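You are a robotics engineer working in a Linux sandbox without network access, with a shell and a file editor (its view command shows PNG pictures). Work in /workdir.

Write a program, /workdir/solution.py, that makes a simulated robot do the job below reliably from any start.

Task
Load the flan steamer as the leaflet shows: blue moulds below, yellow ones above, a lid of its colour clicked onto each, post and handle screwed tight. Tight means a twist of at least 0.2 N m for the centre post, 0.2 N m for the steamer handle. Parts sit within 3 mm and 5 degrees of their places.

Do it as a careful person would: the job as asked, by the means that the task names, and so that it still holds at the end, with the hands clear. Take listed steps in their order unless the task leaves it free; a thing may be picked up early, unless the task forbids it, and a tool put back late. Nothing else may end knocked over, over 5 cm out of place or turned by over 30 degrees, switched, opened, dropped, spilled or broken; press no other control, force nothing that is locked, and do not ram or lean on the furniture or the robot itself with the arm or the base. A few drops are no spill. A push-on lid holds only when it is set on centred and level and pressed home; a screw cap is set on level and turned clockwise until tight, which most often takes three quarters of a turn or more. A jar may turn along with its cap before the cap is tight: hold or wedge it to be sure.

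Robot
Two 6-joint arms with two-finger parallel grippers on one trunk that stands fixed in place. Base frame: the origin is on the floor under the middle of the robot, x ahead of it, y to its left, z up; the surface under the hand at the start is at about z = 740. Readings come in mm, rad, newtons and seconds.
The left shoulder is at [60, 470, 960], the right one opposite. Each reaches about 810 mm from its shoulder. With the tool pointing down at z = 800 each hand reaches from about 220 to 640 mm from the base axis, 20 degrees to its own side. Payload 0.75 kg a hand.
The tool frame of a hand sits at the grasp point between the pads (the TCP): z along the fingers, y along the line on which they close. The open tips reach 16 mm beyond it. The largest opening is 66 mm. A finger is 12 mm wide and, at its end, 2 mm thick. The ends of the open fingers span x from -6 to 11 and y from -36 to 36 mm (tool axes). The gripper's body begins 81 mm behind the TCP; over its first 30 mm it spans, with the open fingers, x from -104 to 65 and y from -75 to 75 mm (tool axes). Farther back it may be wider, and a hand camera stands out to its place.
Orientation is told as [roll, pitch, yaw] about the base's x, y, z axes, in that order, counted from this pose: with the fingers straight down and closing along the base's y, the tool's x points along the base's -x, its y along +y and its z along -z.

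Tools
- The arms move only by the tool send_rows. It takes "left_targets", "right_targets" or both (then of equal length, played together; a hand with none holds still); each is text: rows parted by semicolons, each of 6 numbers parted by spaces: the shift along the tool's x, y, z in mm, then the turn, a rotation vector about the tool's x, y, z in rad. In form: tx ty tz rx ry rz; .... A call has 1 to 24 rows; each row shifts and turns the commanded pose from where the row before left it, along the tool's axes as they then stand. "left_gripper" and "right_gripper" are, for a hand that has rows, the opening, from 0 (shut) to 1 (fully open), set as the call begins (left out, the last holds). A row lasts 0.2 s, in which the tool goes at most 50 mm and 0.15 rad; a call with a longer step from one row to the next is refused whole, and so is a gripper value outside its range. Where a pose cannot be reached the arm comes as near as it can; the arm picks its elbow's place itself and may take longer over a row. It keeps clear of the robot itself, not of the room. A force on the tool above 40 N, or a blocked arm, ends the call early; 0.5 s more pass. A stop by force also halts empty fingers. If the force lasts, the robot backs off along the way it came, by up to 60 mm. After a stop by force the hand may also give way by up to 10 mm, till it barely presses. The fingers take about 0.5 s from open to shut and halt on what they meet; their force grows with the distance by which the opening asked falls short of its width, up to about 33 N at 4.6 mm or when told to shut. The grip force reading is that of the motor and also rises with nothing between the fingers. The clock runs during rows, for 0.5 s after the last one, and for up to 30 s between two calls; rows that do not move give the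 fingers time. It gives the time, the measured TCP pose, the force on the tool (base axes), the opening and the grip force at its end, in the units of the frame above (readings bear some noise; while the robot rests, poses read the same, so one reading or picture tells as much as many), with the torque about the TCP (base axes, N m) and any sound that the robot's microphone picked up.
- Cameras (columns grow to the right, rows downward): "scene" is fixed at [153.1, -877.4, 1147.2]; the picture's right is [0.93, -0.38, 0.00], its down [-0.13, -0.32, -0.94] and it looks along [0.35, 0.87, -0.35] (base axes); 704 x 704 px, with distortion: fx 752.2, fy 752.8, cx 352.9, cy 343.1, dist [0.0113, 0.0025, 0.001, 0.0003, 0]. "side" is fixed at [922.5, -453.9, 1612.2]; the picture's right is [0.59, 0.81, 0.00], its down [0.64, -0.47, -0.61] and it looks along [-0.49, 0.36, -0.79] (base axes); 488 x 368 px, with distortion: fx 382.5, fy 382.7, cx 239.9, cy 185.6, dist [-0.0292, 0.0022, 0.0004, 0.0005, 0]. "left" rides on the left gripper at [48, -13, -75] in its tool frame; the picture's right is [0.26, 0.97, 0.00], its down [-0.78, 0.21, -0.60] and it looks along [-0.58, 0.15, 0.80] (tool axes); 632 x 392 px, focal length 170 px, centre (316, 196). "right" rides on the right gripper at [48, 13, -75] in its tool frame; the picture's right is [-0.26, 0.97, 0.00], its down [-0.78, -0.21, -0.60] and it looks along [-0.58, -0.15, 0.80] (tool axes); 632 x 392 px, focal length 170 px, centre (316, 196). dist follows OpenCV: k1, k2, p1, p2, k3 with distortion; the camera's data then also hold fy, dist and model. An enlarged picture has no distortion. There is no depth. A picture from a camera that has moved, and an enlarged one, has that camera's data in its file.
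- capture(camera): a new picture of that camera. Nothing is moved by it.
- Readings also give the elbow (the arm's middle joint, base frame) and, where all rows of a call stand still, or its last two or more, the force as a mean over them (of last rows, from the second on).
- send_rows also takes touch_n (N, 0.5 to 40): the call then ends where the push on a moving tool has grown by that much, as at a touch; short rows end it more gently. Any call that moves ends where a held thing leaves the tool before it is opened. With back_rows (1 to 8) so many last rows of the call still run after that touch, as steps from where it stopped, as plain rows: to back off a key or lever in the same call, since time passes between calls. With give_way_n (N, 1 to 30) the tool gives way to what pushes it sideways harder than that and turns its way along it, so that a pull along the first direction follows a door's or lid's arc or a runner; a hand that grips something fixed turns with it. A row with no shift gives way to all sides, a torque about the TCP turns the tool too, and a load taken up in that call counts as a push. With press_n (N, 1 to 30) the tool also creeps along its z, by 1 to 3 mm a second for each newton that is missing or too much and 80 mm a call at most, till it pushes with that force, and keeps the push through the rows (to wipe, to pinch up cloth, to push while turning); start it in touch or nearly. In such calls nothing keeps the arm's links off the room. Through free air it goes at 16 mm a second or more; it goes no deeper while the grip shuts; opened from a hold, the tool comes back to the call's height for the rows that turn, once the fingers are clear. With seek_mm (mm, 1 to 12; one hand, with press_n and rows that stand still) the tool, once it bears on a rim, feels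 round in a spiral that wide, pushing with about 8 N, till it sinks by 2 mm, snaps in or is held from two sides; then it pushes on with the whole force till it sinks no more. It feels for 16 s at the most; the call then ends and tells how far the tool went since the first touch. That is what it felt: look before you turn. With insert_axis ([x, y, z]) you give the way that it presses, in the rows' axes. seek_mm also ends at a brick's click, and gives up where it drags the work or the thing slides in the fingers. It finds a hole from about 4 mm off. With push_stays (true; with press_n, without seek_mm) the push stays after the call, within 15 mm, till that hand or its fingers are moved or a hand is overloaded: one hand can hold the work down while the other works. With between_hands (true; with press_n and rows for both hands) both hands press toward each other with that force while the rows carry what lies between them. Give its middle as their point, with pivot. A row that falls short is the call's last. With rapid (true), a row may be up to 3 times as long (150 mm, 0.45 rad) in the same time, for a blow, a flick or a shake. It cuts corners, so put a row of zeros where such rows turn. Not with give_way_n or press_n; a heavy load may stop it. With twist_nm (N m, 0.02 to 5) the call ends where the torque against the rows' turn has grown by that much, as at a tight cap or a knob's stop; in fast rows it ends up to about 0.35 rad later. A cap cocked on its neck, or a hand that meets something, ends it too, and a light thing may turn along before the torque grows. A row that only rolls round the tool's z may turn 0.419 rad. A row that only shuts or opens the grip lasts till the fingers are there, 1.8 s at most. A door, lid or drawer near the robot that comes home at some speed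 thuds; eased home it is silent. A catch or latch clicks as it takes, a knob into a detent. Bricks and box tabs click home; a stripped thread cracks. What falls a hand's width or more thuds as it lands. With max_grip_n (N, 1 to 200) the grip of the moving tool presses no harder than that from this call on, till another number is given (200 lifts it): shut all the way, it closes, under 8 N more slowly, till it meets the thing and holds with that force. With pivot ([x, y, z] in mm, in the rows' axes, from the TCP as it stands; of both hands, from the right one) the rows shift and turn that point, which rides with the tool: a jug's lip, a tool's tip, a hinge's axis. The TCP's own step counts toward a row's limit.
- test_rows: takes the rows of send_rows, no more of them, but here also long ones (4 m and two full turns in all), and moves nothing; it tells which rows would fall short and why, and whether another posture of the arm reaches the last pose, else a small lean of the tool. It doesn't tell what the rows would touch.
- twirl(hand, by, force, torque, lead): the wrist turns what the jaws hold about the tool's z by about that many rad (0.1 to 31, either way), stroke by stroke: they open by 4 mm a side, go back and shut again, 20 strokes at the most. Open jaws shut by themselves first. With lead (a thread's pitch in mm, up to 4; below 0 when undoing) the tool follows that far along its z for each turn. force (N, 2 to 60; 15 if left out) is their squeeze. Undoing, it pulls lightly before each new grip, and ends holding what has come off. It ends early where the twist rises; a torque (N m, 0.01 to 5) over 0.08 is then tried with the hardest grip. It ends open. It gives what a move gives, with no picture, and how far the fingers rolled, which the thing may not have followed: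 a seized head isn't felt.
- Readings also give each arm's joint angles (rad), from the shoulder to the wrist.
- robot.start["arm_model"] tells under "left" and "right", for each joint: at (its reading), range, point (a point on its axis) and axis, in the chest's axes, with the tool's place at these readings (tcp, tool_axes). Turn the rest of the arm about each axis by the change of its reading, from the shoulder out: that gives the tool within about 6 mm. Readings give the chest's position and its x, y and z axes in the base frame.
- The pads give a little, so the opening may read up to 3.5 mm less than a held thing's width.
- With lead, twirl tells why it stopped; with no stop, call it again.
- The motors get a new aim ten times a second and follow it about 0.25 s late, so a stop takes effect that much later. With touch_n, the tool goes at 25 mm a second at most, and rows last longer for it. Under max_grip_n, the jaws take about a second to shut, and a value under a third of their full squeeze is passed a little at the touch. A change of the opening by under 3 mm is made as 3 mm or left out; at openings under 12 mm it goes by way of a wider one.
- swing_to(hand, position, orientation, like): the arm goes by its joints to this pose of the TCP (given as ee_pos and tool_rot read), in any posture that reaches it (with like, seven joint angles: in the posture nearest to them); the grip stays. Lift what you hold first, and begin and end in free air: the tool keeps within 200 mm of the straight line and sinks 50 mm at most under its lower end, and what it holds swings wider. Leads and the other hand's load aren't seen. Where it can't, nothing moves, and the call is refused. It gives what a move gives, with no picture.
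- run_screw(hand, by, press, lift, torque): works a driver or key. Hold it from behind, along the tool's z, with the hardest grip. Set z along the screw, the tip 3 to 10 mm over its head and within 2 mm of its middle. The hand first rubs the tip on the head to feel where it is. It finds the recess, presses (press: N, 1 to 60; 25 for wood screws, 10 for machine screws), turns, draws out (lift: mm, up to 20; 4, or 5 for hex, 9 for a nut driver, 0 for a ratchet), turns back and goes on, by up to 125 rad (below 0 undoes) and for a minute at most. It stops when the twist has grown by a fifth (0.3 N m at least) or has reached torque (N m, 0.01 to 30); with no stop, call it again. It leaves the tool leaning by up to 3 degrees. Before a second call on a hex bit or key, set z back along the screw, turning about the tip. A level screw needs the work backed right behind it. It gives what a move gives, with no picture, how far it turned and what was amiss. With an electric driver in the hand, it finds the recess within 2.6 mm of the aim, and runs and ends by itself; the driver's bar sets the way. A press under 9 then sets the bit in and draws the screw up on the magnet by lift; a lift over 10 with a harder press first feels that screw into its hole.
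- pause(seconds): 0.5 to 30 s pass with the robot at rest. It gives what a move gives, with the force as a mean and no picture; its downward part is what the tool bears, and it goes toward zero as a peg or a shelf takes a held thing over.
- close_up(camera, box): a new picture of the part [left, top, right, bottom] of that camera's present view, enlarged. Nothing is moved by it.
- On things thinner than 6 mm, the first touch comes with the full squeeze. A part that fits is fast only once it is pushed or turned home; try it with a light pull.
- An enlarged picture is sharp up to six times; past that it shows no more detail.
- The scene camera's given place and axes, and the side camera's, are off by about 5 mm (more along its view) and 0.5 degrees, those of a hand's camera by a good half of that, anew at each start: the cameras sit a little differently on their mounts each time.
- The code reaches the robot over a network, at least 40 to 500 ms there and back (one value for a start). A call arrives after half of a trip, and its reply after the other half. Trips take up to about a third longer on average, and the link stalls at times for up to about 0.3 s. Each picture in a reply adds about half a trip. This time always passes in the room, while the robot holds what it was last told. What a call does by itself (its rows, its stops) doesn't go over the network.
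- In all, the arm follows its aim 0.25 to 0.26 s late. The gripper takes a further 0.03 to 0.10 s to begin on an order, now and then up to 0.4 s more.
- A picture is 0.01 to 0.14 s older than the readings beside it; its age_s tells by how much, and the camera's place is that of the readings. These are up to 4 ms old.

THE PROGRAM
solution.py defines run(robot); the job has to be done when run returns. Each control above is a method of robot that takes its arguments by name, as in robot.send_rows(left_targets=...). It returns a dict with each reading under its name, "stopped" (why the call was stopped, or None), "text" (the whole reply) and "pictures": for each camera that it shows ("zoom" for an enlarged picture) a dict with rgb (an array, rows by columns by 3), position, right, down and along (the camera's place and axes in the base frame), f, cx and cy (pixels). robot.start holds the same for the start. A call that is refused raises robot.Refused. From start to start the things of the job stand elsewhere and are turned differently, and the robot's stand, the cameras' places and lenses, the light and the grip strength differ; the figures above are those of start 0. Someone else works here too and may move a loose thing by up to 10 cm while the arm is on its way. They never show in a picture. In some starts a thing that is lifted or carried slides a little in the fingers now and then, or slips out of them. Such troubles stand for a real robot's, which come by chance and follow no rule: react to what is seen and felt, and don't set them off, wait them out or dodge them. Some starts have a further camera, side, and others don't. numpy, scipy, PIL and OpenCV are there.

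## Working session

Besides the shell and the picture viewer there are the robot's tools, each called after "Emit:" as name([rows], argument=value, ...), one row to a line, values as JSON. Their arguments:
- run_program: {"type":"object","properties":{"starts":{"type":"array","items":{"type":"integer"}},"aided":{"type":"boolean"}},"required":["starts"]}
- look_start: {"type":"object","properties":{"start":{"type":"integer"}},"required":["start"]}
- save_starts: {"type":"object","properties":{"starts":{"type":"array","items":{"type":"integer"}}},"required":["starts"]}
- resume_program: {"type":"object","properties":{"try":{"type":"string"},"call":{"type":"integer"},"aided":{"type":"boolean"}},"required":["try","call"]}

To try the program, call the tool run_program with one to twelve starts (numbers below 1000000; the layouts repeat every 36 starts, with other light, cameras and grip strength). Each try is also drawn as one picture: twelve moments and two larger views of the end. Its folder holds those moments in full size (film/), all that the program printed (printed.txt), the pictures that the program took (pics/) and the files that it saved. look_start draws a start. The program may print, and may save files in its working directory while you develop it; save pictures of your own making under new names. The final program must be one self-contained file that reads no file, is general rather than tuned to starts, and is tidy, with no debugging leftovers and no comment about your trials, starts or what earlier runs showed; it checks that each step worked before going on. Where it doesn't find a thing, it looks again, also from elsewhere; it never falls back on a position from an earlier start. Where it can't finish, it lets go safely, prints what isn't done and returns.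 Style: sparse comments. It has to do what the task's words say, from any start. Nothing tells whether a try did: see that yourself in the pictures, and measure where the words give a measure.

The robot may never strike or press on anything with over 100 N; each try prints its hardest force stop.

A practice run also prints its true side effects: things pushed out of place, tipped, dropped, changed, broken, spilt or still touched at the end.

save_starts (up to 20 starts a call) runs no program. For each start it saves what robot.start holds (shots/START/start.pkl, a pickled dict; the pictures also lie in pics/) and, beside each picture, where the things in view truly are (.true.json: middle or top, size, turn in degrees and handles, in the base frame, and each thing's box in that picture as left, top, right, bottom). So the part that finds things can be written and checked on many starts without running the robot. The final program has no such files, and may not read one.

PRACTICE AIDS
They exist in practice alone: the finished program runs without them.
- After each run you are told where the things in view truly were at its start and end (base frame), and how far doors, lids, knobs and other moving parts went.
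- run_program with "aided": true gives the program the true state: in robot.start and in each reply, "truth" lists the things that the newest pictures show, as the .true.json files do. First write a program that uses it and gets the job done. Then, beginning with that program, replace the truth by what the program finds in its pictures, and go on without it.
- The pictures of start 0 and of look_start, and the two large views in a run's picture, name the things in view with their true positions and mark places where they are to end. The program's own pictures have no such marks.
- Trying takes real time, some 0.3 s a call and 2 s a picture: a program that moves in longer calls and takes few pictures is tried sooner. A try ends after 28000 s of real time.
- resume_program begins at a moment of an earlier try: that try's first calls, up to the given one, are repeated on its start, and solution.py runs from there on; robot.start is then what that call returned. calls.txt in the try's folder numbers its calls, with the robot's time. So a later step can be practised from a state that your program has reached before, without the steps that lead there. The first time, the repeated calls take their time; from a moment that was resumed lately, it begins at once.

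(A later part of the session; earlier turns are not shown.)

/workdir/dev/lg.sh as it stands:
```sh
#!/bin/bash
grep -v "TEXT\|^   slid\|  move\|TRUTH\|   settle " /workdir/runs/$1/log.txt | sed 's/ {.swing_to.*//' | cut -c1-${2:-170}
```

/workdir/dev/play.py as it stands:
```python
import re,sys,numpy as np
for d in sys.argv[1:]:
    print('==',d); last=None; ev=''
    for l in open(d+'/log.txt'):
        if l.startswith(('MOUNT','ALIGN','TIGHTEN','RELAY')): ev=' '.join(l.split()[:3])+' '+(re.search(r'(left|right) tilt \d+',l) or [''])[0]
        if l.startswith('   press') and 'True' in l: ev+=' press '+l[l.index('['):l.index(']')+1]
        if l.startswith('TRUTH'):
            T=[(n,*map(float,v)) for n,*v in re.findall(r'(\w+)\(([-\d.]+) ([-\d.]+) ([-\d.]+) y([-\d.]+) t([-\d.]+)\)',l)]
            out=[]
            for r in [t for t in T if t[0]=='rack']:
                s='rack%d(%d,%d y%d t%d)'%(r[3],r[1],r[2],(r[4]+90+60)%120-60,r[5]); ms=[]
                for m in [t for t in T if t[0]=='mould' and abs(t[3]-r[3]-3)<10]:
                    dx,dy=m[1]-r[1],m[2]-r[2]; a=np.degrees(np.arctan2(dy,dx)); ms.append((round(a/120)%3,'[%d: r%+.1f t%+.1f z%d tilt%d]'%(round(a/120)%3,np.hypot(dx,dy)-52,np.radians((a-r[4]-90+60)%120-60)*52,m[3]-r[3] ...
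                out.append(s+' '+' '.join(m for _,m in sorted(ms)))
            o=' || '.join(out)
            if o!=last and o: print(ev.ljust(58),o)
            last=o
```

Emit:
run_program(starts=[25,61,97,45,81,49,76,59], aided=true)

```text
start 25: the program ran to its end; ended at 1146 s after 621 calls; force stops 0; side effects: none; picture: runs/031_start25/film.png
truly, at the start (base frame, mm): steamer pan middle [440.0, 30.0, 764.0], turned -90.0 degrees; flan rack middle [514.0, 305.0, 750.0], turned -91.0 degrees; flan mould middle [287.0, 143.0, 762.0], turned -90.0 degrees; flan mould middle [464.0, -363.0, 762.0], turned 81.0 degrees; flan mould middle [347.0, 379.0, 762.0], turned -29.0 degrees; flan rack middle [475.0, -216.0, 750.0], turned 90.0 degrees; flan mould middle [317.0, -147.0, 762.0], turned 100.0 degrees; flan mould middle [290.0, 240.0, 762.0], turned -100.0 degrees; flan mould middle [548.0, -356.0, 762.0], turned 9.0 degrees; flan lid middle [372.0, -389.0, 752.0], turned 154.0 degrees; flan lid middle [676.0, 305.0, 752.0], turned -6.0 degrees; flan lid middle [674.0, -268.0, 752.0], turned -178.0 degrees; centre post middle [588.0, 143.0, 803.0], turned -67.0 degrees; flan lid middle [404.0, 504.0, 752.0], turned 143.0 degrees; flan lid middle [588.0, -442.0, 752.0], turned -87.0 degrees; flan lid middle [554.0, 488.0, 752.0], turned -32.0 degrees
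truly, at the end (base frame, mm): steamer pan middle [439.0, 30.0, 764.0], turned -90.0 degrees; flan rack middle [439.0, 30.0, 856.0], turned -91.0 degrees; flan mould middle [416.0, 75.0, 783.0], turned -87.0 degrees; flan mould middle [413.0, -14.0, 783.0], turned 118.0 degrees; flan mould middle [493.0, 31.0, 783.0], turned -54.0 degrees; flan rack middle [439.0, 31.0, 768.0], turned 149.0 degrees; flan mould middle [413.0, 76.0, 871.0], turned 128.0 degrees; flan mould middle [489.0, 30.0, 871.0], turned -112.0 degrees; flan mould middle [411.0, -14.0, 871.0], turned 39.0 degrees; flan lid middle [416.0, 75.0, 813.0], turned -133.0 degrees; flan lid middle [493.0, 31.0, 813.0], turned -33.0 degrees; flan lid middle [413.0, -14.0, 813.0], turned -142.0 degrees; centre post middle [439.0, 30.0, 827.0], turned -113.0 degrees; flan lid middle [489.0, 30.0, 901.0], turned 59.0 degrees; flan lid middle [411.0, -14.0, 900.0], turned -47.0 degrees; flan lid middle [413.0, 76.0, 900.0], turned -79.0 degrees
The steamer is loaded. t 1144.9 calls 621

start 61: the program ran to its end; ended at 1135 s after 759 calls; force stops 0; side effects: none; picture: runs/031_start61/film.png
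truly, at the start (base frame, mm): steamer pan middle [440.0, 30.0, 764.0], turned -90.0 degrees; flan rack middle [514.0, 305.0, 750.0], turned -91.0 degrees; flan mould middle [287.0, 143.0, 762.0], turned -90.0 degrees; flan mould middle [464.0, -362.0, 762.0], turned 81.0 degrees; flan mould middle [347.0, 379.0, 762.0], turned -29.0 degrees; flan rack middle [475.0, -216.0, 750.0], turned 90.0 degrees; flan mould middle [317.0, -147.0, 762.0], turned 100.0 degrees; flan mould middle [290.0, 240.0, 762.0], turned -100.0 degrees; flan mould middle [548.0, -356.0, 762.0], turned 9.0 degrees; flan lid middle [372.0, -388.0, 752.0], turned 154.0 degrees; flan lid middle [676.0, 305.0, 752.0], turned -6.0 degrees; flan lid middle [674.0, -268.0, 752.0], turned -178.0 degrees; centre post middle [588.0, 144.0, 803.0], turned -67.0 degrees; flan lid middle [404.0, 504.0, 752.0], turned 143.0 degrees; flan lid middle [588.0, -441.0, 752.0], turned -87.0 degrees; flan lid middle [554.0, 488.0, 752.0], turned -32.0 degrees
truly, at the end (base frame, mm): steamer pan middle [439.0, 31.0, 764.0], turned -90.0 degrees; flan rack middle [439.0, 30.0, 856.0], turned -89.0 degrees; flan mould middle [413.0, 75.0, 783.0], turned -85.0 degrees; flan mould middle [414.0, -13.0, 783.0], turned 127.0 degrees; flan mould middle [490.0, 32.0, 783.0], turned -54.0 degrees; flan rack middle [438.0, 32.0, 768.0], turned 151.0 degrees; flan mould middle [412.0, 77.0, 871.0], turned 108.0 degrees; flan mould middle [490.0, 31.0, 871.0], turned -74.0 degrees; flan mould middle [413.0, -14.0, 871.0], turned 45.0 degrees; flan lid middle [413.0, 75.0, 813.0], turned -134.0 degrees; flan lid middle [490.0, 32.0, 813.0], turned -32.0 degrees; flan lid middle [414.0, -13.0, 813.0], turned -145.0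 degrees; centre post middle [439.0, 31.0, 827.0], turned -109.0 degrees; flan lid middle [490.0, 31.0, 900.0], turned 125.0 degrees; flan lid middle [413.0, -14.0, 900.0], turned -38.0 degrees; flan lid middle [412.0, 77.0, 900.0], turned -99.0 degrees
While setting a blue mould in its place: the blue mould is not where it was.
While setting a handle in its place: the handle doesn't go into its place.
The steamer is loaded. t 1135.0 calls 759

start 97: the program ran to its end; ended at 1074 s after 682 calls; force stops 0; side effects: none; picture: runs/031_start97/film.png
truly, at the start (base frame, mm): steamer pan middle [440.0, 30.0, 764.0], turned -90.0 degrees; flan rack middle [514.0, 305.0, 750.0], turned -91.0 degrees; flan mould middle [287.0, 143.0, 762.0], turned -90.0 degrees; flan mould middle [464.0, -362.0, 762.0], turned 81.0 degrees; flan mould middle [347.0, 379.0, 762.0], turned -29.0 degrees; flan rack middle [475.0, -216.0, 750.0], turned 90.0 degrees; flan mould middle [317.0, -147.0, 762.0], turned 100.0 degrees; flan mould middle [290.0, 240.0, 762.0], turned -100.0 degrees; flan mould middle [548.0, -356.0, 762.0], turned 9.0 degrees; flan lid middle [372.0, -388.0, 752.0], turned 154.0 degrees; flan lid middle [676.0, 305.0, 752.0], turned -6.0 degrees; flan lid middle [674.0, -268.0, 752.0], turned -178.0 degrees; centre post middle [588.0, 144.0, 803.0], turned -67.0 degrees; flan lid middle [404.0, 504.0, 752.0], turned 143.0 degrees; flan lid middle [588.0, -441.0, 752.0], turned -87.0 degrees; flan lid middle [554.0, 488.0, 752.0], turned -32.0 degrees
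truly, at the end (base frame, mm): steamer pan middle [439.0, 31.0, 764.0], turned -90.0 degrees; flan rack middle [439.0, 30.0, 856.0], turned -91.0 degrees; flan mould middle [413.0, 73.0, 783.0], turned -96.0 degrees; flan mould middle [413.0, -16.0, 783.0], turned 120.0 degrees; flan mould middle [490.0, 34.0, 783.0], turned -54.0 degrees; flan rack middle [438.0, 31.0, 768.0], turned 152.0 degrees; flan mould middle [415.0, 75.0, 871.0], turned 126.0 degrees; flan mould middle [489.0, 29.0, 871.0], turned -101.0 degrees; flan mould middle [411.0, -14.0, 871.0], turned 41.0 degrees; flan lid middle [413.0, 73.0, 813.0], turned -141.0 degrees; flan lid middle [490.0, 34.0, 813.0], turned -38.0 degrees; flan lid middle [413.0, -16.0, 813.0], turned -131.0 degrees; centre post middle [439.0, 31.0, 827.0], turned -108.0 degrees; flan lid middle [489.0, 29.0, 901.0], turned 122.0 degrees; flan lid middle [411.0, -14.0, 900.0], turned -44.0 degrees; flan lid middle [415.0, 75.0, 900.0], turned -89.0 degrees
The steamer is loaded. t 1073.2 calls 682

start 45: the program ran to its end; ended at 1023 s after 661 calls; force stops 0; side effects: none; picture: runs/031_start45/film.png
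truly, at the start (base frame, mm): steamer pan middle [490.0, 30.0, 764.0], turned -90.0 degrees; flan rack middle [556.0, 279.0, 750.0], turned 112.0 degrees; flan mould middle [347.0, 83.0, 762.0], turned -100.0 degrees; flan mould middle [704.0, -326.0, 762.0], turned -157.0 degrees; flan mould middle [357.0, 395.0, 762.0], turned -179.0 degrees; flan rack middle [544.0, -230.0, 750.0], turned -88.0 degrees; flan mould middle [335.0, -54.0, 762.0], turned -92.0 degrees; flan mould middle [355.0, 200.0, 762.0], turned -73.0 degrees; flan mould middle [387.0, -228.0, 762.0], turned -100.0 degrees; flan lid middle [394.0, -414.0, 752.0], turned -144.0 degrees; flan lid middle [515.0, 494.0, 752.0], turned 106.0 degrees; flan lid middle [685.0, -459.0, 752.0], turned 28.0 degrees; centre post middle [666.0, 100.0, 803.0], turned -95.0 degrees; flan lid middle [413.0, 519.0, 752.0], turned 134.0 degrees; flan lid middle [541.0, -450.0, 752.0], turned 25.0 degrees; flan lid middle [614.0, 463.0, 752.0], turned 161.0 degrees
truly, at the end (base frame, mm): steamer pan middle [489.0, 31.0, 764.0], turned -90.0 degrees; flan rack middle [490.0, 32.0, 856.0], turned 28.0 degrees; flan mould middle [462.0, 75.0, 783.0], turned -85.0 degrees; flan mould middle [463.0, -15.0, 783.0], turned -112.0 degrees; flan mould middle [540.0, 33.0, 783.0], turned -169.0 degrees; flan rack middle [489.0, 30.0, 768.0], turned -89.0 degrees; flan mould middle [466.0, 76.0, 871.0], turned -77.0 degrees; flan mould middle [539.0, 30.0, 871.0], turned -102.0 degrees; flan mould middle [460.0, -12.0, 871.0], turned -86.0 degrees; flan lid middle [462.0, 75.0, 813.0], turned -80.0 degrees; flan lid middle [540.0, 33.0, 813.0], turned 63.0 degrees; flan lid middle [463.0, -15.0, 813.0], turned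 80.0 degrees; centre post middle [489.0, 31.0, 827.0], turned -138.0 degrees; flan lid middle [539.0, 30.0, 901.0], turned 45.0 degrees; flan lid middle [460.0, -12.0, 900.0], turned 79.0 degrees; flan lid middle [466.0, 76.0, 900.0], turned 112.0 degrees
The steamer is loaded. t 1022.4 calls 661

start 81: the program ran to its end; ended at 1269 s after 705 calls; force stops 0; side effects: none; picture: runs/031_start81/film.png
truly, at the start (base frame, mm): steamer pan middle [490.0, 30.0, 764.0], turned -90.0 degrees; flan rack middle [556.0, 279.0, 750.0], turned 112.0 degrees; flan mould middle [347.0, 83.0, 762.0], turned -100.0 degrees; flan mould middle [704.0, -326.0, 762.0], turned -157.0 degrees; flan mould middle [357.0, 395.0, 762.0], turned -179.0 degrees; flan rack middle [544.0, -230.0, 750.0], turned -88.0 degrees; flan mould middle [335.0, -54.0, 762.0], turned -92.0 degrees; flan mould middle [355.0, 200.0, 762.0], turned -73.0 degrees; flan mould middle [387.0, -228.0, 762.0], turned -100.0 degrees; flan lid middle [394.0, -414.0, 752.0], turned -144.0 degrees; flan lid middle [515.0, 494.0, 752.0], turned 106.0 degrees; flan lid middle [685.0, -459.0, 752.0], turned 28.0 degrees; centre post middle [666.0, 100.0, 803.0], turned -95.0 degrees; flan lid middle [413.0, 519.0, 752.0], turned 134.0 degrees; flan lid middle [541.0, -450.0, 752.0], turned 25.0 degrees; flan lid middle [614.0, 463.0, 752.0], turned 161.0 degrees
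truly, at the end (base frame, mm): steamer pan middle [489.0, 31.0, 764.0], turned -90.0 degrees; flan rack middle [490.0, 32.0, 856.0], turned 22.0 degrees; flan mould middle [463.0, 75.0, 783.0], turned -98.0 degrees; flan mould middle [463.0, -14.0, 783.0], turned -118.0 degrees; flan mould middle [540.0, 32.0, 783.0], turned -166.0 degrees; flan rack middle [489.0, 30.0, 768.0], turned -89.0 degrees; flan mould middle [470.0, 78.0, 871.0], turned -91.0 degrees; flan mould middle [539.0, 25.0, 871.0], turned -106.0 degrees; flan mould middle [456.0, -9.0, 871.0], turned -95.0 degrees; flan lid middle [540.0, 32.0, 813.0], turned -81.0 degrees; flan lid middle [463.0, 75.0, 813.0], turned 51.0 degrees; flan lid middle [463.0, -14.0, 813.0], turned 81.0 degrees; centre post middle [489.0, 31.0, 827.0], turned -131.0 degrees; flan lid middle [539.0, 25.0, 900.0], turned 37.0 degrees; flan lid middle [456.0, -9.0, 900.0], turned 69.0 degrees; flan lid middle [470.0, 78.0, 900.0], turned 99.0 degrees
The steamer is loaded. t 1268.5 calls 705

start 49: the program ran to its end; ended at 754 s after 632 calls; force stops 0; side effects: none; picture: runs/031_start49/film.png
truly, at the start (base frame, mm): steamer pan middle [440.0, 80.0, 764.0], turned -90.0 degrees; flan rack middle [495.0, 319.0, 750.0], turned -65.0 degrees; flan mould middle [311.0, 236.0, 762.0], turned -97.0 degrees; flan mould middle [447.0, -380.0, 762.0], turned 76.0 degrees; flan mould middle [501.0, 596.0, 762.0], turned 159.0 degrees; flan rack middle [588.0, -193.0, 750.0], turned -89.0 degrees; flan mould middle [348.0, -162.0, 762.0], turned 15.0 degrees; flan mould middle [406.0, 585.0, 762.0], turned 177.0 degrees; flan mould middle [306.0, -262.0, 762.0], turned -82.0 degrees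; flan lid middle [349.0, -347.0, 752.0], turned -171.0 degrees; flan lid middle [503.0, 487.0, 752.0], turned -75.0 degrees; flan lid middle [675.0, -391.0, 752.0], turned 115.0 degrees; centre post middle [642.0, 140.0, 803.0], turned -98.0 degrees; flan lid middle [748.0, 470.0, 752.0], turned 172.0 degrees; flan lid middle [442.0, -169.0, 752.0], turned -110.0 degrees; flan lid middle [740.0, 321.0, 752.0], turned -149.0 degrees
truly, at the end (base frame, mm): steamer pan middle [438.0, 81.0, 764.0], turned -90.0 degrees; flan rack middle [438.0, 80.0, 856.0], turned -89.0 degrees; flan mould middle [414.0, 125.0, 783.0], turned -104.0 degrees; flan mould middle [412.0, 36.0, 783.0], turned 113.0 degrees; flan mould middle [491.0, 81.0, 783.0], turned 104.0 degrees; flan rack middle [438.0, 80.0, 768.0], turned -90.0 degrees; flan mould middle [488.0, 82.0, 871.0], turned 56.0 degrees; flan mould middle [413.0, 126.0, 871.0], turned 100.0 degrees; flan mould middle [411.0, 35.0, 871.0], turned -97.0 degrees; flan lid middle [414.0, 125.0, 813.0], turned -114.0 degrees; flan lid middle [491.0, 81.0, 813.0], turned -114.0 degrees; flan lid middle [412.0, 36.0, 813.0], turned 162.0 degrees; centre post middle [438.0, 81.0, 827.0], turned -138.0 degrees; flan lid middle [488.0, 82.0, 901.0], turned 136.0 degrees; flan lid middle [411.0, 35.0, 900.0], turned -87.0 degrees; flan lid middle [413.0, 126.0, 900.0], turned 164.0 degrees
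The steamer is loaded. t 753.4 calls 632

start 76: the program ran to its end; ended at 903 s after 646 calls; force stops 0; side effects: none; picture: runs/031_start76/film.png
truly, at the start (base frame, mm): steamer pan middle [440.0, 180.0, 764.0], turned -90.0 degrees; flan rack middle [489.0, 399.0, 750.0], turned -89.0 degrees; flan mould middle [300.0, 264.0, 762.0], turned -105.0 degrees; flan mould middle [321.0, -48.0, 762.0], turned -91.0 degrees; flan mould middle [326.0, 495.0, 762.0], turned -95.0 degrees; flan rack middle [478.0, -68.0, 750.0], turned 90.0 degrees; flan mould middle [299.0, 120.0, 762.0], turned -73.0 degrees; flan mould middle [296.0, 392.0, 762.0], turned -99.0 degrees; flan mould middle [344.0, -156.0, 762.0], turned -13.0 degrees; flan lid middle [351.0, -256.0, 752.0], turned -66.0 degrees; flan lid middle [593.0, 605.0, 752.0], turned 94.0 degrees; flan lid middle [686.0, -187.0, 752.0], turned 86.0 degrees; centre post middle [605.0, 208.0, 803.0], turned -96.0 degrees; flan lid middle [399.0, 660.0, 752.0], turned 148.0 degrees; flan lid middle [499.0, -237.0, 752.0], turned 16.0 degrees; flan lid middle [770.0, 425.0, 752.0], turned 87.0 degrees
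truly, at the end (base frame, mm): steamer pan middle [439.0, 180.0, 764.0], turned -90.0 degrees; flan rack middle [439.0, 179.0, 856.0], turned -91.0 degrees; flan mould middle [414.0, 134.0, 783.0], turned -106.0 degrees; flan mould middle [490.0, 180.0, 783.0], turned -62.0 degrees; flan mould middle [414.0, 224.0, 783.0], turned -144.0 degrees; flan rack middle [440.0, 180.0, 768.0], turned 30.0 degrees; flan mould middle [416.0, 226.0, 871.0], turned -86.0 degrees; flan mould middle [489.0, 179.0, 871.0], turned -115.0 degrees; flan mould middle [413.0, 137.0, 871.0], turned 7.0 degrees; flan lid middle [490.0, 180.0, 813.0], turned -37.0 degrees; flan lid middle [414.0, 224.0, 813.0], turned 26.0 degrees; flan lid middle [414.0, 134.0, 813.0], turned 114.0 degrees; centre post middle [439.0, 180.0, 827.0], turned -133.0 degrees; flan lid middle [413.0, 137.0, 901.0], turned 68.0 degrees; flan lid middle [416.0, 226.0, 901.0], turned 50.0 degrees; flan lid middle [489.0, 179.0, 901.0], turned 57.0 degrees
The steamer is loaded. t 902.1 calls 646

start 59: the program ran to its end; ended at 1052 s after 677 calls; force stops 0; side effects: none; picture: runs/031_start59/film.png
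truly, at the start (base frame, mm): steamer pan middle [440.0, 180.0, 764.0], turned -90.0 degrees; flan rack middle [557.0, 413.0, 750.0], turned 175.0 degrees; flan mould middle [422.0, 354.0, 762.0], turned -87.0 degrees; flan mould middle [397.0, -46.0, 762.0], turned -94.0 degrees; flan mould middle [336.0, 536.0, 762.0], turned -22.0 degrees; flan rack middle [541.0, -53.0, 750.0], turned -3.0 degrees; flan mould middle [294.0, 69.0, 762.0], turned -93.0 degrees; flan mould middle [327.0, 439.0, 762.0], turned -120.0 degrees; flan mould middle [335.0, -163.0, 762.0], turned 19.0 degrees; flan lid middle [298.0, -285.0, 752.0], turned 105.0 degrees; flan lid middle [455.0, 679.0, 752.0], turned 143.0 degrees; flan lid middle [677.0, -220.0, 752.0], turned -104.0 degrees; centre post middle [624.0, 208.0, 803.0], turned -82.0 degrees; flan lid middle [463.0, 586.0, 752.0], turned -94.0 degrees; flan lid middle [420.0, -281.0, 752.0], turned -96.0 degrees; flan lid middle [598.0, 594.0, 752.0], turned -6.0 degrees
truly, at the end (base frame, mm): steamer pan middle [438.0, 181.0, 764.0], turned -90.0 degrees; flan rack middle [438.0, 181.0, 856.0], turned 148.0 degrees; flan mould middle [489.0, 182.0, 783.0], turned -104.0 degrees; flan mould middle [410.0, 227.0, 783.0], turned -76.0 degrees; flan mould middle [410.0, 136.0, 783.0], turned -73.0 degrees; flan rack middle [438.0, 182.0, 768.0], turned 30.0 degrees; flan mould middle [414.0, 228.0, 871.0], turned -68.0 degrees; flan mould middle [412.0, 138.0, 871.0], turned -157.0 degrees; flan mould middle [490.0, 177.0, 871.0], turned 52.0 degrees; flan lid middle [410.0, 227.0, 813.0], turned 145.0 degrees; flan lid middle [489.0, 182.0, 813.0], turned 80.0 degrees; flan lid middle [410.0, 136.0, 813.0], turned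 -65.0 degrees; centre post middle [438.0, 181.0, 827.0], turned -119.0 degrees; flan lid middle [414.0, 228.0, 900.0], turned -138.0 degrees; flan lid middle [412.0, 138.0, 901.0], turned -57.0 degrees; flan lid middle [490.0, 177.0, 900.0], turned -62.0 degrees
While setting a blue lid in its place: the blue lid doesn't go into its place.
The steamer is loaded. t 1050.8 calls 677
```

```bash
cd /workdir/dev; python play.py ../runs/031_start81 | tail -8; ./lg.sh 031_start81 200 | tail -62; grep TRUTH ../runs/031_start81/log.txt | tail -4 | cut -c1-600
```

```text
MOUNT yellow mould right tilt 15                           rack844(490,31 y0 t1) [2: r+1.9 t-1.2 z4 tilt1] || rack758(489,30 y2 t0) [0: r-1.0 t+0.2 z3 tilt0] [1: r-1.4 t-2.2 z3 tilt0] [2: r-1.4 t-1.5 z3 tilt0]
MOUNT yellow mould left tilt 15                            rack841(490,31 y1 t3) [1: r+1.0 t+0.8 z5 tilt3] [2: r+2.4 t-2.9 z6 tilt3] || rack758(489,30 y2 t0) [0: r-1.0 t+0.2 z3 tilt0] [1: r-1.4 t-2.2 z3 tilt0] [2: r-1.4 t-1.5 z3 tilt0]
MOUNT yellow mould left tilt 25                            rack846(490,31 y0 t0) [0: r-2.0 t+0.0 z3 tilt0] [1: r+0.5 t+0.9 z3 tilt0] [2: r+1.9 t-1.2 z3 tilt0] || rack758(489,30 y2 t0) [0: r-1.0 t+0.2 z3 tilt0] [1: r-1.4 t-2.2 z3 tilt0] [2: r-1.4 t-1.5 z3 tilt0]
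MOUNT yellow lid right tilt 15 press [-3.  -5.8 -9.3]      rack845(490,31 y1 t0) [0: r-2.0 t-0.9 z4 tilt0] [1: r-0.4 t+0.5 z4 tilt0] [2: r+0.5 t-1.8 z3 tilt0] || rack758(489,30 y2 t0) [0: r-1.0 t+0.2 z3 tilt0] [1: r-1.4 t-2.2 z3 tilt0] [2: r-1.4 t-1.5 z3 tilt0]
MOUNT yellow lid left tilt 15 press [-2.5  5.3 -7.4]       rack846(490,32 y1 t0) [0: r-2.0 t-0.9 z3 tilt0] [1: r-0.7 t+1.9 z3 tilt0] [2: r+1.3 t-1.3 z3 tilt0] || rack758(489,30 y2 t0) [0: r-1.0 t+0.2 z3 tilt0] [1: r-0.9 t-1.3 z3 tilt0] [2: r-1.4 t-1.5 z3 tilt0]
MOUNT yellow lid left tilt 25 press [ 1.5 10.8 -6.1]       rack846(490,31 y1 t0) [0: r-2.0 t+0.1 z3 tilt0] [1: r+0.7 t+2.2 z3 tilt0] [2: r+1.3 t-1.3 z3 tilt0] || rack758(489,30 y2 t0) [0: r-1.0 t+0.2 z3 tilt0] [1: r-0.9 t-1.3 z3 tilt0] [2: r-1.4 t-1.5 z3 tilt0]
ALIGN -8.8 0                                               rack846(490,31 y-2 t0) [0: r-3.0 t+0.8 z3 tilt0] [1: r-1.9 t+0.6 z3 tilt1] [2: r+1.3 t-2.1 z3 tilt0] || rack758(489,30 y2 t0) [0: r-1.0 t+0.2 z3 tilt0] [1: r-0.9 t-1.3 z3 tilt0] [2: r-1.4 t-1.5 z3 tilt0]
ALIGN 2.06 1                                               rack846(490,31 y-2 t0) [0: r-3.0 t+0.8 z3 tilt0] [1: r-1.4 t+1.5 z3 tilt0] [2: r+1.3 t-2.1 z3 tilt0] || rack758(489,30 y2 t0) [0: r-1.0 t+0.2 z3 tilt0] [1: r-0.9 t-1.3 z3 tilt0] [2: r-1.4 t-1.5 z3 tilt0]
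  v313 family rack | [478.7  21.3 845.1] lean 1.0 yaw -122.6 sh 0.75 n 415
  v314 settled | [478.8  21.4 845.4] lean 0.6 yaw -122.8 sh 0.83 n 413
   left to turn 1.86
MARK turning the rack call 603 t 1021.3
  v315 family rack | [477.8  21.2 846. ] lean 0.4 yaw -122.5 sh 0.89 n 499
  v316 settled | [477.7  21.3 846.1] lean 0.3 yaw -122.6 sh 0.90 n 497
ALIGN 2.06 1
MARK turning the rack call 605 t 1023.3
MOUNT handle [ 302.2 -168.7  738.7] left tilt 30.0 [ 0.  0. 24.]
  v317 sight handle | [ 300.9 -168.9  737.3] lean 0.5 yaw 9.3 sh 0.91 n 93
  v318 sight handle | [ 301.3 -169.7  739.6] lean 0.3 yaw 6.4 sh 0.93 n 162
gripped handle 34.3 33.4
  v319 held handle | [ 300.6 -168.7  761. ] lean 0.6 yaw 6.1 sh 0.74 n 142
  v320 held handle | [479.2  18.5 891.5] lean 0.5 yaw 32.5 sh 0.67 n 97
  v321 family rack | [478.3  21.5 845.7] lean 0.1 yaw -122.5 sh 0.84 n 423
  v322 settled | [478.3  21.5 845.7] lean 0.1 yaw -122.6 sh 0.91 n 426
   off [ 0.8 -3.  21.8  0.6 -0.3]
  v323 held handle | [478.6  20.9 877.5] lean 0.4 yaw 32.6 sh 0.65 n 94
  v324 family rack | [478.7  21.7 846.1] lean 0.2 yaw -122.5 sh 0.88 n 441
  v325 settled | [478.7  21.7 846.2] lean 0.1 yaw -122.6 sh 0.89 n 441
   off [-0.2 -0.8  7.3  0.1 -0.6]
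   down 0 [-0.1 -2.3  6. ] [6.0, -7.6, 0.4]
   down 0 [-0.9 -0.1 -0.7] [9.4, -10.8, -2.4]
  v326 held handle | [478.2  21.3 869.5] lean 0.7 yaw 32.5 sh 0.76 n 87
  v327 family rack | [477.9  21.7 845.5] lean 0.2 yaw -122.7 sh 0.89 n 427
   off [ 0.2 -0.2 -0.  -0.8  0.4]
  v328 family rack | [478.9  21.5 845.9] lean 0.1 yaw -122.8 sh 0.89 n 468
  v329 check handle | [478.7  21.8 869.5] lean 0.5 yaw 32.5 sh 0.75 n 118
   placed [-0.2  0.3 -0.4  0.5  0.2  0. ]
MARK setting a handle in its place call 624 t 1052.7
TIGHTEN left 35.0 1.0
  v330 family rack | [478.8  21.6 845.8] lean 0.2 yaw -122.9 sh 0.88 n 399
  v331 settled | [478.8  21.6 845.7] lean 0.2 yaw -123.0 sh 0.88 n 398
  v332 family rack | [478.8  21.6 845.6] lean 0.2 yaw -122.9 sh 0.84 n 604
  v333 settled | [478.8  21.6 845.7] lean 0.1 yaw -123.0 sh 0.84 n 603
gripped handle 34.3 33.1
   stroke 2.0 -1.29 [-0.11, -0.14, 0.15] [-0.3  1.3 66.7] None
gripped handle 34.3 32.8
   stroke 4.0 -1.29 [-0.12, -0.17, 0.17] [-0.2  1.  66.5] None
gripped handle 34.3 33.2
   stroke 6.0 -1.3 [0.04, -0.04, 0.13] [-0.3  1.6 68.1] None
gripped handle 34.3 33.4
   stroke 8.0 -1.3 [-0.01, -0.09, 0.16] [ 0.4  1.3 68.1] None
gripped handle 34.3 33.3
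   stroke 10.0 -1.3 [0.08, 0.04, 0.14] [ 0.3  2.5 67.8] None
gripped handle 34.3 32.6
   stroke 12.0 -1.3 [0.22, 0.26, 0.08] [ 0.5  2.7 67.5] None
gripped handle 34.7 32.7
   stroke 14.0 -1.29 [0.08, 0.11, 0.16] [ 0.3  2.6 68. ] None
gripped handle 34.7 32.8
   stroke 16.0 -1.29 [0.04, 0.35, 0.2] [-0.   2.2 69.8] None
gripped handle 34.7 33.2
   stroke 18.0 -1.29 [-0.12, 0.08, 0.17] [ 0.5  2.9 68.9] None
gripped handle 34.7 33.1
   stroke 20.0 -1.07 [0.25, 0.25, -0.19] [-0.1  3.3 70. ] stopped in row 12 (left hand): the torque grew by the amount asked; the commanded pose is now the measured one
gripped handle 34.3 32.6
   twists [0.41, 0.28, 0.34, 0.34, 0.33, 0.34, 0.34, 0.27, 0.25, 0.27, 0.21, 0.28]
gripped handle 34.3 32.8
   stroke 22.0 1.26 [-0.05, 0.04, -0.48] [-3.7 -1.3 68.6] stopped in row 2 (left hand): the torque grew by the amount asked; the commanded pose is now the measured one
gripped handle 34.3 33.0
   twists [0.27, 0.28, 0.34, 0.3, 0.39, 0.39]
MARK tightening the handle call 703 t 1264.7
TRUTH pan(489.0 31.0 740.0 y-90.0 t0.0) rack(490.0 31.0 846.0 y28.0 t0.0) mould(463.0 74.0 761.0 y-98.0 t0.0) mould(464.0 -14.0 761.0 y-118.0 t0.0) mould(540.0 32.0 761.0 y-166.0 t0.0) rack(489.0 30.0 758.0 y-88.0 t0.0) mould(466.0 75.0 849.0 y-85.0 t1.0) mould(539.0 30.0 849.0 y-100.0 t0.0) mould(460.0 -13.0 849.0 y-89.0 t0.0) lid(540.0 32.0 800.0 y-81.0 t0.0) lid(463.0 74.0 800.0 y52.0 t0.0) lid(464.0 -14.0 800.0 y81.0 t0.0) post(489.0 31.0 778.0 y-126.0 t0.0) lid(539.0 30.0 888.0 y43.0 t0.0) lid(460.0 -13.0 888.0 y75.0 t0.0) lid(466.0 75.0 888.0 y106.0 t1.0)
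TRUTH pan(489.0 31.0 740.0 y-90.0 t0.0) rack(490.0 31.0 846.0 y28.0 t0.0) mould(463.0 74.0 761.0 y-98.0 t0.0) mould(464.0 -14.0 761.0 y-118.0 t0.0) mould(540.0 32.0 761.0 y-166.0 t0.0) rack(489.0 30.0 758.0 y-88.0 t0.0) mould(465.0 75.0 849.0 y-85.0 t0.0) mould(539.0 30.0 849.0 y-100.0 t0.0) mould(460.0 -13.0 849.0 y-89.0 t0.0) lid(540.0 32.0 800.0 y-81.0 t0.0) lid(463.0 74.0 800.0 y52.0 t0.0) lid(464.0 -14.0 800.0 y81.0 t0.0) post(489.0 31.0 778.0 y-126.0 t0.0) lid(539.0 30.0 888.0 y43.0 t0.0) lid(460.0 -13.0 888.0 y75.0 t0.0) lid(465.0 75.0 888.0 y106.0 t0.0)
TRUTH pan(489.0 31.0 740.0 y-90.0 t0.0) rack(490.0 31.0 846.0 y28.0 t0.0) mould(463.0 74.0 761.0 y-98.0 t0.0) mould(464.0 -14.0 761.0 y-118.0 t0.0) mould(540.0 32.0 761.0 y-166.0 t0.0) rack(489.0 30.0 758.0 y-88.0 t0.0) mould(465.0 75.0 849.0 y-85.0 t0.0) mould(539.0 30.0 849.0 y-100.0 t0.0) mould(460.0 -13.0 849.0 y-89.0 t0.0) lid(540.0 32.0 800.0 y-81.0 t0.0) lid(463.0 74.0 800.0 y51.0 t0.0) lid(464.0 -14.0 800.0 y81.0 t0.0) post(489.0 31.0 778.0 y-126.0 t0.0) lid(539.0 30.0 888.0 y43.0 t0.0) lid(460.0 -13.0 888.0 y75.0 t0.0) lid(465.0 75.0 888.0 y106.0 t0.0)
TRUTH pan(489.0 31.0 740.0 y-90.0 t0.0) rack(490.0 31.0 846.0 y28.0 t0.0) mould(463.0 74.0 761.0 y-98.0 t0.0) mould(464.0 -14.0 761.0 y-118.0 t0.0) mould(540.0 32.0 761.0 y-166.0 t0.0) rack(489.0 30.0 758.0 y-88.0 t0.0) mould(465.0 75.0 849.0 y-85.0 t0.0) mould(539.0 30.0 849.0 y-100.0 t0.0) mould(460.0 -13.0 849.0 y-89.0 t0.0) lid(540.0 32.0 800.0 y-81.0 t0.0) lid(463.0 74.0 800.0 y51.0 t0.0) lid(464.0 -14.0 800.0 y81.0 t0.0) post(489.0 31.0 778.0 y-126.0 t0.0) lid(539.0 30.0 888.0 y43.0 t0.0) lid(460.0 -13.0 888.0 y75.0 t0.0) lid(465.0 75.0 888.0 y106.0 t0.0)
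```

```bash
cd /workdir/dev; for f in ../runs/02[3-9]*/log.txt ../runs/031*/log.txt; do awk -v f=$(basename $(dirname $f)) '/^TIGHTEN/{t=$0; s=""} /^   stroke/{split($0,a,"[][]"); split(a[2],b,","); s=s b[3]} /twists/{ if (t !~ /left 0.0|right 0.0/) print f, t, "|", s, "|", $0}' $f; done | cut -c1-260; echo; for f in ../runs/029*/log.txt ../runs/031*/log.txt; do awk -v f=$(basename $(dirname $f)) '/^TIGHTEN/{t=$0; s=""} /^   stroke/{split($0,a,"[][]"); split(a[2],b,","); s=s b[3]} /twists/{ if (t ~ /left 0.0|right 0.0/) print f, t, "|", s, "|", $0}' $f; done | cut -c1-200
```

```text
023_start9 TIGHTEN left 25.0 1.0 |  0.11 0.11 0.12 0.14 0.14 0.11 0.08 0.13 0.11 -0.27 |    twists [0.31, 0.31, 0.34, 0.34, 0.31, 0.31, 0.37, 0.37]
023_start9 TIGHTEN left 35.0 1.0 |  0.11 0.12 0.12 0.16 0.1 0.09 0.11 0.09 0.12 -0.26 |    twists [0.25, 0.26, 0.32, 0.3, 0.28, 0.35, 0.35, 0.35, 0.22, 0.36]
023_start9 TIGHTEN left 35.0 1.0 |  0.11 0.12 0.12 0.16 0.1 0.09 0.11 0.09 0.12 -0.26 -0.31 |    twists [0.35, 0.39, 0.26, 0.38, 0.24, 0.41, 0.13, 0.29, 0.28, 0.31]
023_start9 TIGHTEN left 35.0 1.0 |  0.11 0.12 0.12 0.16 0.1 0.09 0.11 0.09 0.12 -0.26 -0.31 -0.47 |    twists [0.35, 0.47, 0.42]
026_start54 TIGHTEN left 5.0 1.4 |  0.15 0.12 0.11 0.09 0.1 0.15 -0.22 |    twists [0.43, 0.43]
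029_start22 TIGHTEN left 5.0 1.4 |  0.12 0.07 0.12 0.09 0.05 0.11 -0.22 |    twists [0.46, 0.45]
029_start54 TIGHTEN left 5.0 1.4 |  0.09 0.08 0.13 0.09 0.07 0.16 -0.1 |    twists [0.11, 0.11, 0.07, 0.08, 0.1, 0.09, 0.12, 0.13, 0.13, 0.11, 0.11, 0.11]
029_start54 TIGHTEN left 5.0 1.4 |  0.09 0.08 0.13 0.09 0.07 0.16 -0.1 -0.08 |    twists [0.13, 0.11, 0.08, 0.11, 0.13, 0.12, 0.1, 0.12, 0.12, 0.1, 0.13, 0.12]
029_start54 TIGHTEN left 5.0 1.4 |  0.09 0.08 0.13 0.09 0.07 0.16 -0.1 -0.08 -0.23 |    twists [0.25, 0.26, 0.33, 0.35, 0.3, 0.36, 0.39]
031_start25 TIGHTEN left 25.0 1.4 |  0.15 0.13 0.13 0.11 0.15 0.11 -0.26 |    twists [0.22, 0.23, 0.3, 0.34, 0.4, 0.42, 0.44, 0.38, 0.38]
031_start25 TIGHTEN left 20.0 1.0 |  0.13 0.08 0.16 0.12 0.14 0.11 0.11 0.12 0.06 -0.11 |    twists [0.2, 0.21, 0.28, 0.25, 0.27, 0.3, 0.33, 0.3, 0.35, 0.43, 0.4]
031_start45 TIGHTEN left 25.0 1.0 |  0.09 0.12 0.1 0.14 0.07 0.11 0.12 0.11 0.15 -0.17 |    twists [0.25, 0.22, 0.23, 0.24, 0.25, 0.27, 0.37, 0.3, 0.34, 0.36, 0.33, 0.41, 0.36, 0.43]
031_start45 TIGHTEN left 35.0 1.0 |  0.19 0.15 0.12 0.12 0.13 0.08 0.15 0.15 0.15 -0.17 |    twists [0.23, 0.23, 0.26, 0.18, 0.29, 0.38, 0.35, 0.37]
031_start61 TIGHTEN left 30.0 1.4 |  0.14 0.09 0.1 0.11 0.12 0.11 -0.3 |    twists [0.38, 0.29, 0.37, 0.41, 0.28, 0.45, 0.5]
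031_start61 TIGHTEN left 20.0 1.0 |  0.13 0.13 0.12 0.1 0.11 0.09 0.11 0.1 0.11 -0.1 |    twists [0.12, 0.14, 0.11, 0.08, 0.06, 0.06, 0.05, 0.06, 0.04, 0.04, 0.1, 0.07]
031_start61 TIGHTEN left 20.0 1.0 |  0.13 0.13 0.12 0.1 0.11 0.09 0.11 0.1 0.11 -0.1 -0.13 |    twists [0.13, 0.16, 0.17, 0.16, 0.19, 0.19, 0.15, 0.31, 0.25, 0.29, 0.31, 0.39]
031_start61 TIGHTEN left 20.0 1.0 |  0.13 0.13 0.12 0.1 0.11 0.09 0.11 0.1 0.11 -0.1 -0.13 -0.43 |    twists [0.36, 0.37]
031_start81 TIGHTEN left 25.0 1.0 |  0.08 0.1 0.09 0.09 0.08 0.12 0.1 0.09 0.11 -0.15 |    twists [0.19, 0.22, 0.22, 0.25, 0.27, 0.29, 0.3, 0.25, 0.15, 0.18, 0.28, 0.29, 0.33, 0.36, 0.39]
031_start81 TIGHTEN left 35.0 1.0 |  0.15 0.17 0.13 0.16 0.14 0.08 0.16 0.2 0.17 -0.19 |    twists [0.41, 0.28, 0.34, 0.34, 0.33, 0.34, 0.34, 0.27, 0.25, 0.27, 0.21, 0.28]
031_start81 TIGHTEN left 35.0 1.0 |  0.15 0.17 0.13 0.16 0.14 0.08 0.16 0.2 0.17 -0.19 -0.48 |    twists [0.27, 0.28, 0.34, 0.3, 0.39, 0.39]
031_start97 TIGHTEN left 30.0 1.4 |  0.15 0.14 0.14 0.14 0.13 0.06 0.0 |    twists [0.24, 0.26, 0.37, 0.37, 0.37, 0.57, 0.39]
031_start97 TIGHTEN left 20.0 1.0 |  0.12 0.08 0.1 0.08 0.07 0.12 0.09 0.06 0.09 -0.13 |    twists [0.22, 0.18, 0.21, 0.2, 0.18, 0.23, 0.26, 0.27, 0.28, 0.3, 0.36, 0.35]
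031_start97 TIGHTEN left 20.0 1.0 |  0.12 0.08 0.1 0.08 0.07 0.12 0.09 0.06 0.09 -0.13 -0.43 |    twists [0.4, 0.4]

029_start121 TIGHTEN left 0.0 2.75 |  0.09 0.1 0.1 -0.21 |    twists [0.27, 0.33, 0.31, 0.41, 0.44, 0.26, 0.55, 0.53, 0.54]
029_start121 TIGHTEN left 0.0 2.75 |  0.11 0.09 0.11 -0.13 |    twists [0.33, 0.35, 0.34, 0.4, 0.41]
029_start20 TIGHTEN left 0.0 2.75 |  0.1 0.09 0.12 -0.29 |    twists [0.37, 0.45, 0.55, 0.54, 0.6]
029_start20 TIGHTEN left 0.0 2.75 |  0.09 0.11 0.02 -0.23 |    twists [0.33, 0.43, 0.43]
029_start21 TIGHTEN left 0.0 2.75 |  0.12 0.09 0.08 -0.2 |    twists [0.35, 0.41, 0.44, 0.53, 0.56, 0.63]
029_start21 TIGHTEN left 0.0 2.75 |  0.07 0.09 0.07 -0.21 |    twists [0.37, 0.35, 0.44]
029_start22 TIGHTEN left 0.0 2.75 |  0.12 0.09 0.08 -0.23 |    twists [0.37, 0.41, 0.51, 0.55, 0.61]
029_start23 TIGHTEN left 0.0 2.75 |  0.07 0.12 0.13 -0.27 |    twists [0.32, 0.34, 0.42, 0.5, 0.54, 0.55, 0.65]
029_start23 TIGHTEN left 0.0 2.75 |  0.09 0.14 0.09 -0.33 |    twists [0.38, 0.39]
029_start24 TIGHTEN left 0.0 2.75 |  0.13 0.12 0.06 -0.22 |    twists [0.29, 0.42, 0.5, 0.52, 0.51, 0.55]
029_start24 TIGHTEN left 0.0 2.75 |  0.07 0.12 0.12 -0.26 |    twists [0.28, 0.31, 0.36, 0.33, 0.39]
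029_start46 TIGHTEN left 0.0 2.75 |  0.05 0.12 0.09 -0.08 |    twists [0.4, 0.44, 0.47, 0.61, 0.51]
029_start46 TIGHTEN left 0.0 2.75 |  0.09 0.11 0.07 -0.1 |    twists [0.34, 0.35, 0.46, 0.45]
029_start49 TIGHTEN left 0.0 2.75 |  0.1 0.09 0.12 -0.31 |    twists [0.36, 0.35, 0.3, 0.38, 0.35, 0.42, 0.49, 0.5]
029_start49 TIGHTEN left 0.0 2.75 |  0.09 0.11 0.07 -0.2 |    twists [0.26, 0.31, 0.32, 0.35, 0.38, 0.4]
029_start54 TIGHTEN left 0.0 2.75 |  0.1 0.03 0.11 -0.26 |    twists [0.34, 0.4, 0.42, 0.53, 0.56, 0.6]
029_start76 TIGHTEN left 0.0 2.75 |  0.1 0.09 0.11 -0.24 |    twists [0.36, 0.38, 0.5, 0.41, 0.44]
029_start76 TIGHTEN left 0.0 2.75 |  0.08 0.12 0.14 -0.21 |    twists [0.29, 0.34, 0.45, 0.36]
029_start78 TIGHTEN left 0.0 2.75 |  0.13 0.09 0.05 -0.2 |    twists [0.4, 0.43, 0.53, 0.5, 0.58]
029_start78 TIGHTEN left 0.0 2.75 |  0.12 0.08 0.12 -0.35 |    twists [0.41, 0.45]
031_start49 TIGHTEN left 0.0 2.75 |  0.1 0.13 0.13 -0.19 |    twists [0.32, 0.32, 0.34, 0.33, 0.39, 0.41, 0.5, 0.49, 0.54]
031_start49 TIGHTEN left 0.0 2.75 |  0.09 0.15 0.07 -0.21 |    twists [0.31, 0.35, 0.38, 0.48]
031_start59 TIGHTEN left 0.0 2.75 |  0.15 0.06 0.08 -0.29 |    twists [0.34, 0.34, 0.38, 0.44, 0.47, 0.51, 0.57]
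031_start59 TIGHTEN left 0.0 2.75 |  0.11 0.14 0.12 -0.24 |    twists [0.33, 0.35, 0.38, 0.39]
031_start76 TIGHTEN left 0.0 2.75 |  0.11 0.12 0.11 -0.2 |    twists [0.27, 0.33, 0.41, 0.39, 0.37, 0.34, 0.34, 0.44, 0.39]
031_start76 TIGHTEN left 0.0 2.75 |  0.09 0.08 0.11 -0.23 |    twists [0.35, 0.43, 0.46]
```

```bash
cd /workdir/dev; ./lg.sh 031_start81 200 | grep -B6 -A16 "ALIGN -8.8"; python - <<'E'
import json,glob
f=sorted(glob.glob('../runs/031_start81/pics/*.true.json'))
print(len(f),f[-3:])
if f: print(open(f[-1]).read()[:1500])
E
ls ../runs/031_start81 | grep -v "^v\|^state"
```

```text
   press 8 [ 0.4  3.5 -2.4] [-0.5, 1.4, 6.8] False
   press 15 [ 1.8  7.1 -3.8] [-0.7, 1.3, 15.1] False
   press 21 [ 1.5 10.8 -6.1] [-1.1, 2.2, 20.5] True
MARK setting a yellow lid in its place call 585 t 995.4
  v303 family rack | [477.9  21.2 846.1] lean 0.3 yaw -112.1 sh 0.94 n 511
  v304 settled | [477.8  21.3 846.1] lean 0.3 yaw -112.2 sh 0.94 n 510
ALIGN -8.8 0
  v305 family rack | [477.   22.  845.2] lean 0.3 yaw -112.1 sh 0.94 n 519
  v306 settled | [477.1  21.9 845. ] lean 0.4 yaw -112.0 sh 0.94 n 518
  v307 family rack | [477.4  22.2 845.4] lean 0.2 yaw -112.1 sh 0.84 n 512
gripped yellow lid 15.2 32.6
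  v308 family rack | [476.9  22.2 845.3] lean 0.1 yaw -115.3 sh 0.60 n 417
  v309 settled | [477.1  22.2 845.4] lean 0.5 yaw -115.4 sh 0.83 n 411
   left to turn -5.46
  v310 family rack | [478.   22.3 845.8] lean 0.5 yaw -119.1 sh 0.84 n 420
   left to turn -1.76
  v311 family rack | [478.6  20.9 845.6] lean 1.0 yaw -122.1 sh 0.74 n 423
  v312 settled | [478.6  21.  846.1] lean 0.5 yaw -122.2 sh 0.84 n 415
   left to turn 1.34
  v313 family rack | [478.7  21.3 845.1] lean 1.0 yaw -122.6 sh 0.75 n 415
  v314 settled | [478.8  21.4 845.4] lean 0.6 yaw -122.8 sh 0.83 n 413
   left to turn 1.86
MARK turning the rack call 603 t 1021.3
0 []
calls.txt
film
film.png
fits.pkl
log.txt
pics
printed.txt
records.pkl
s334.jpg
solution.py
```

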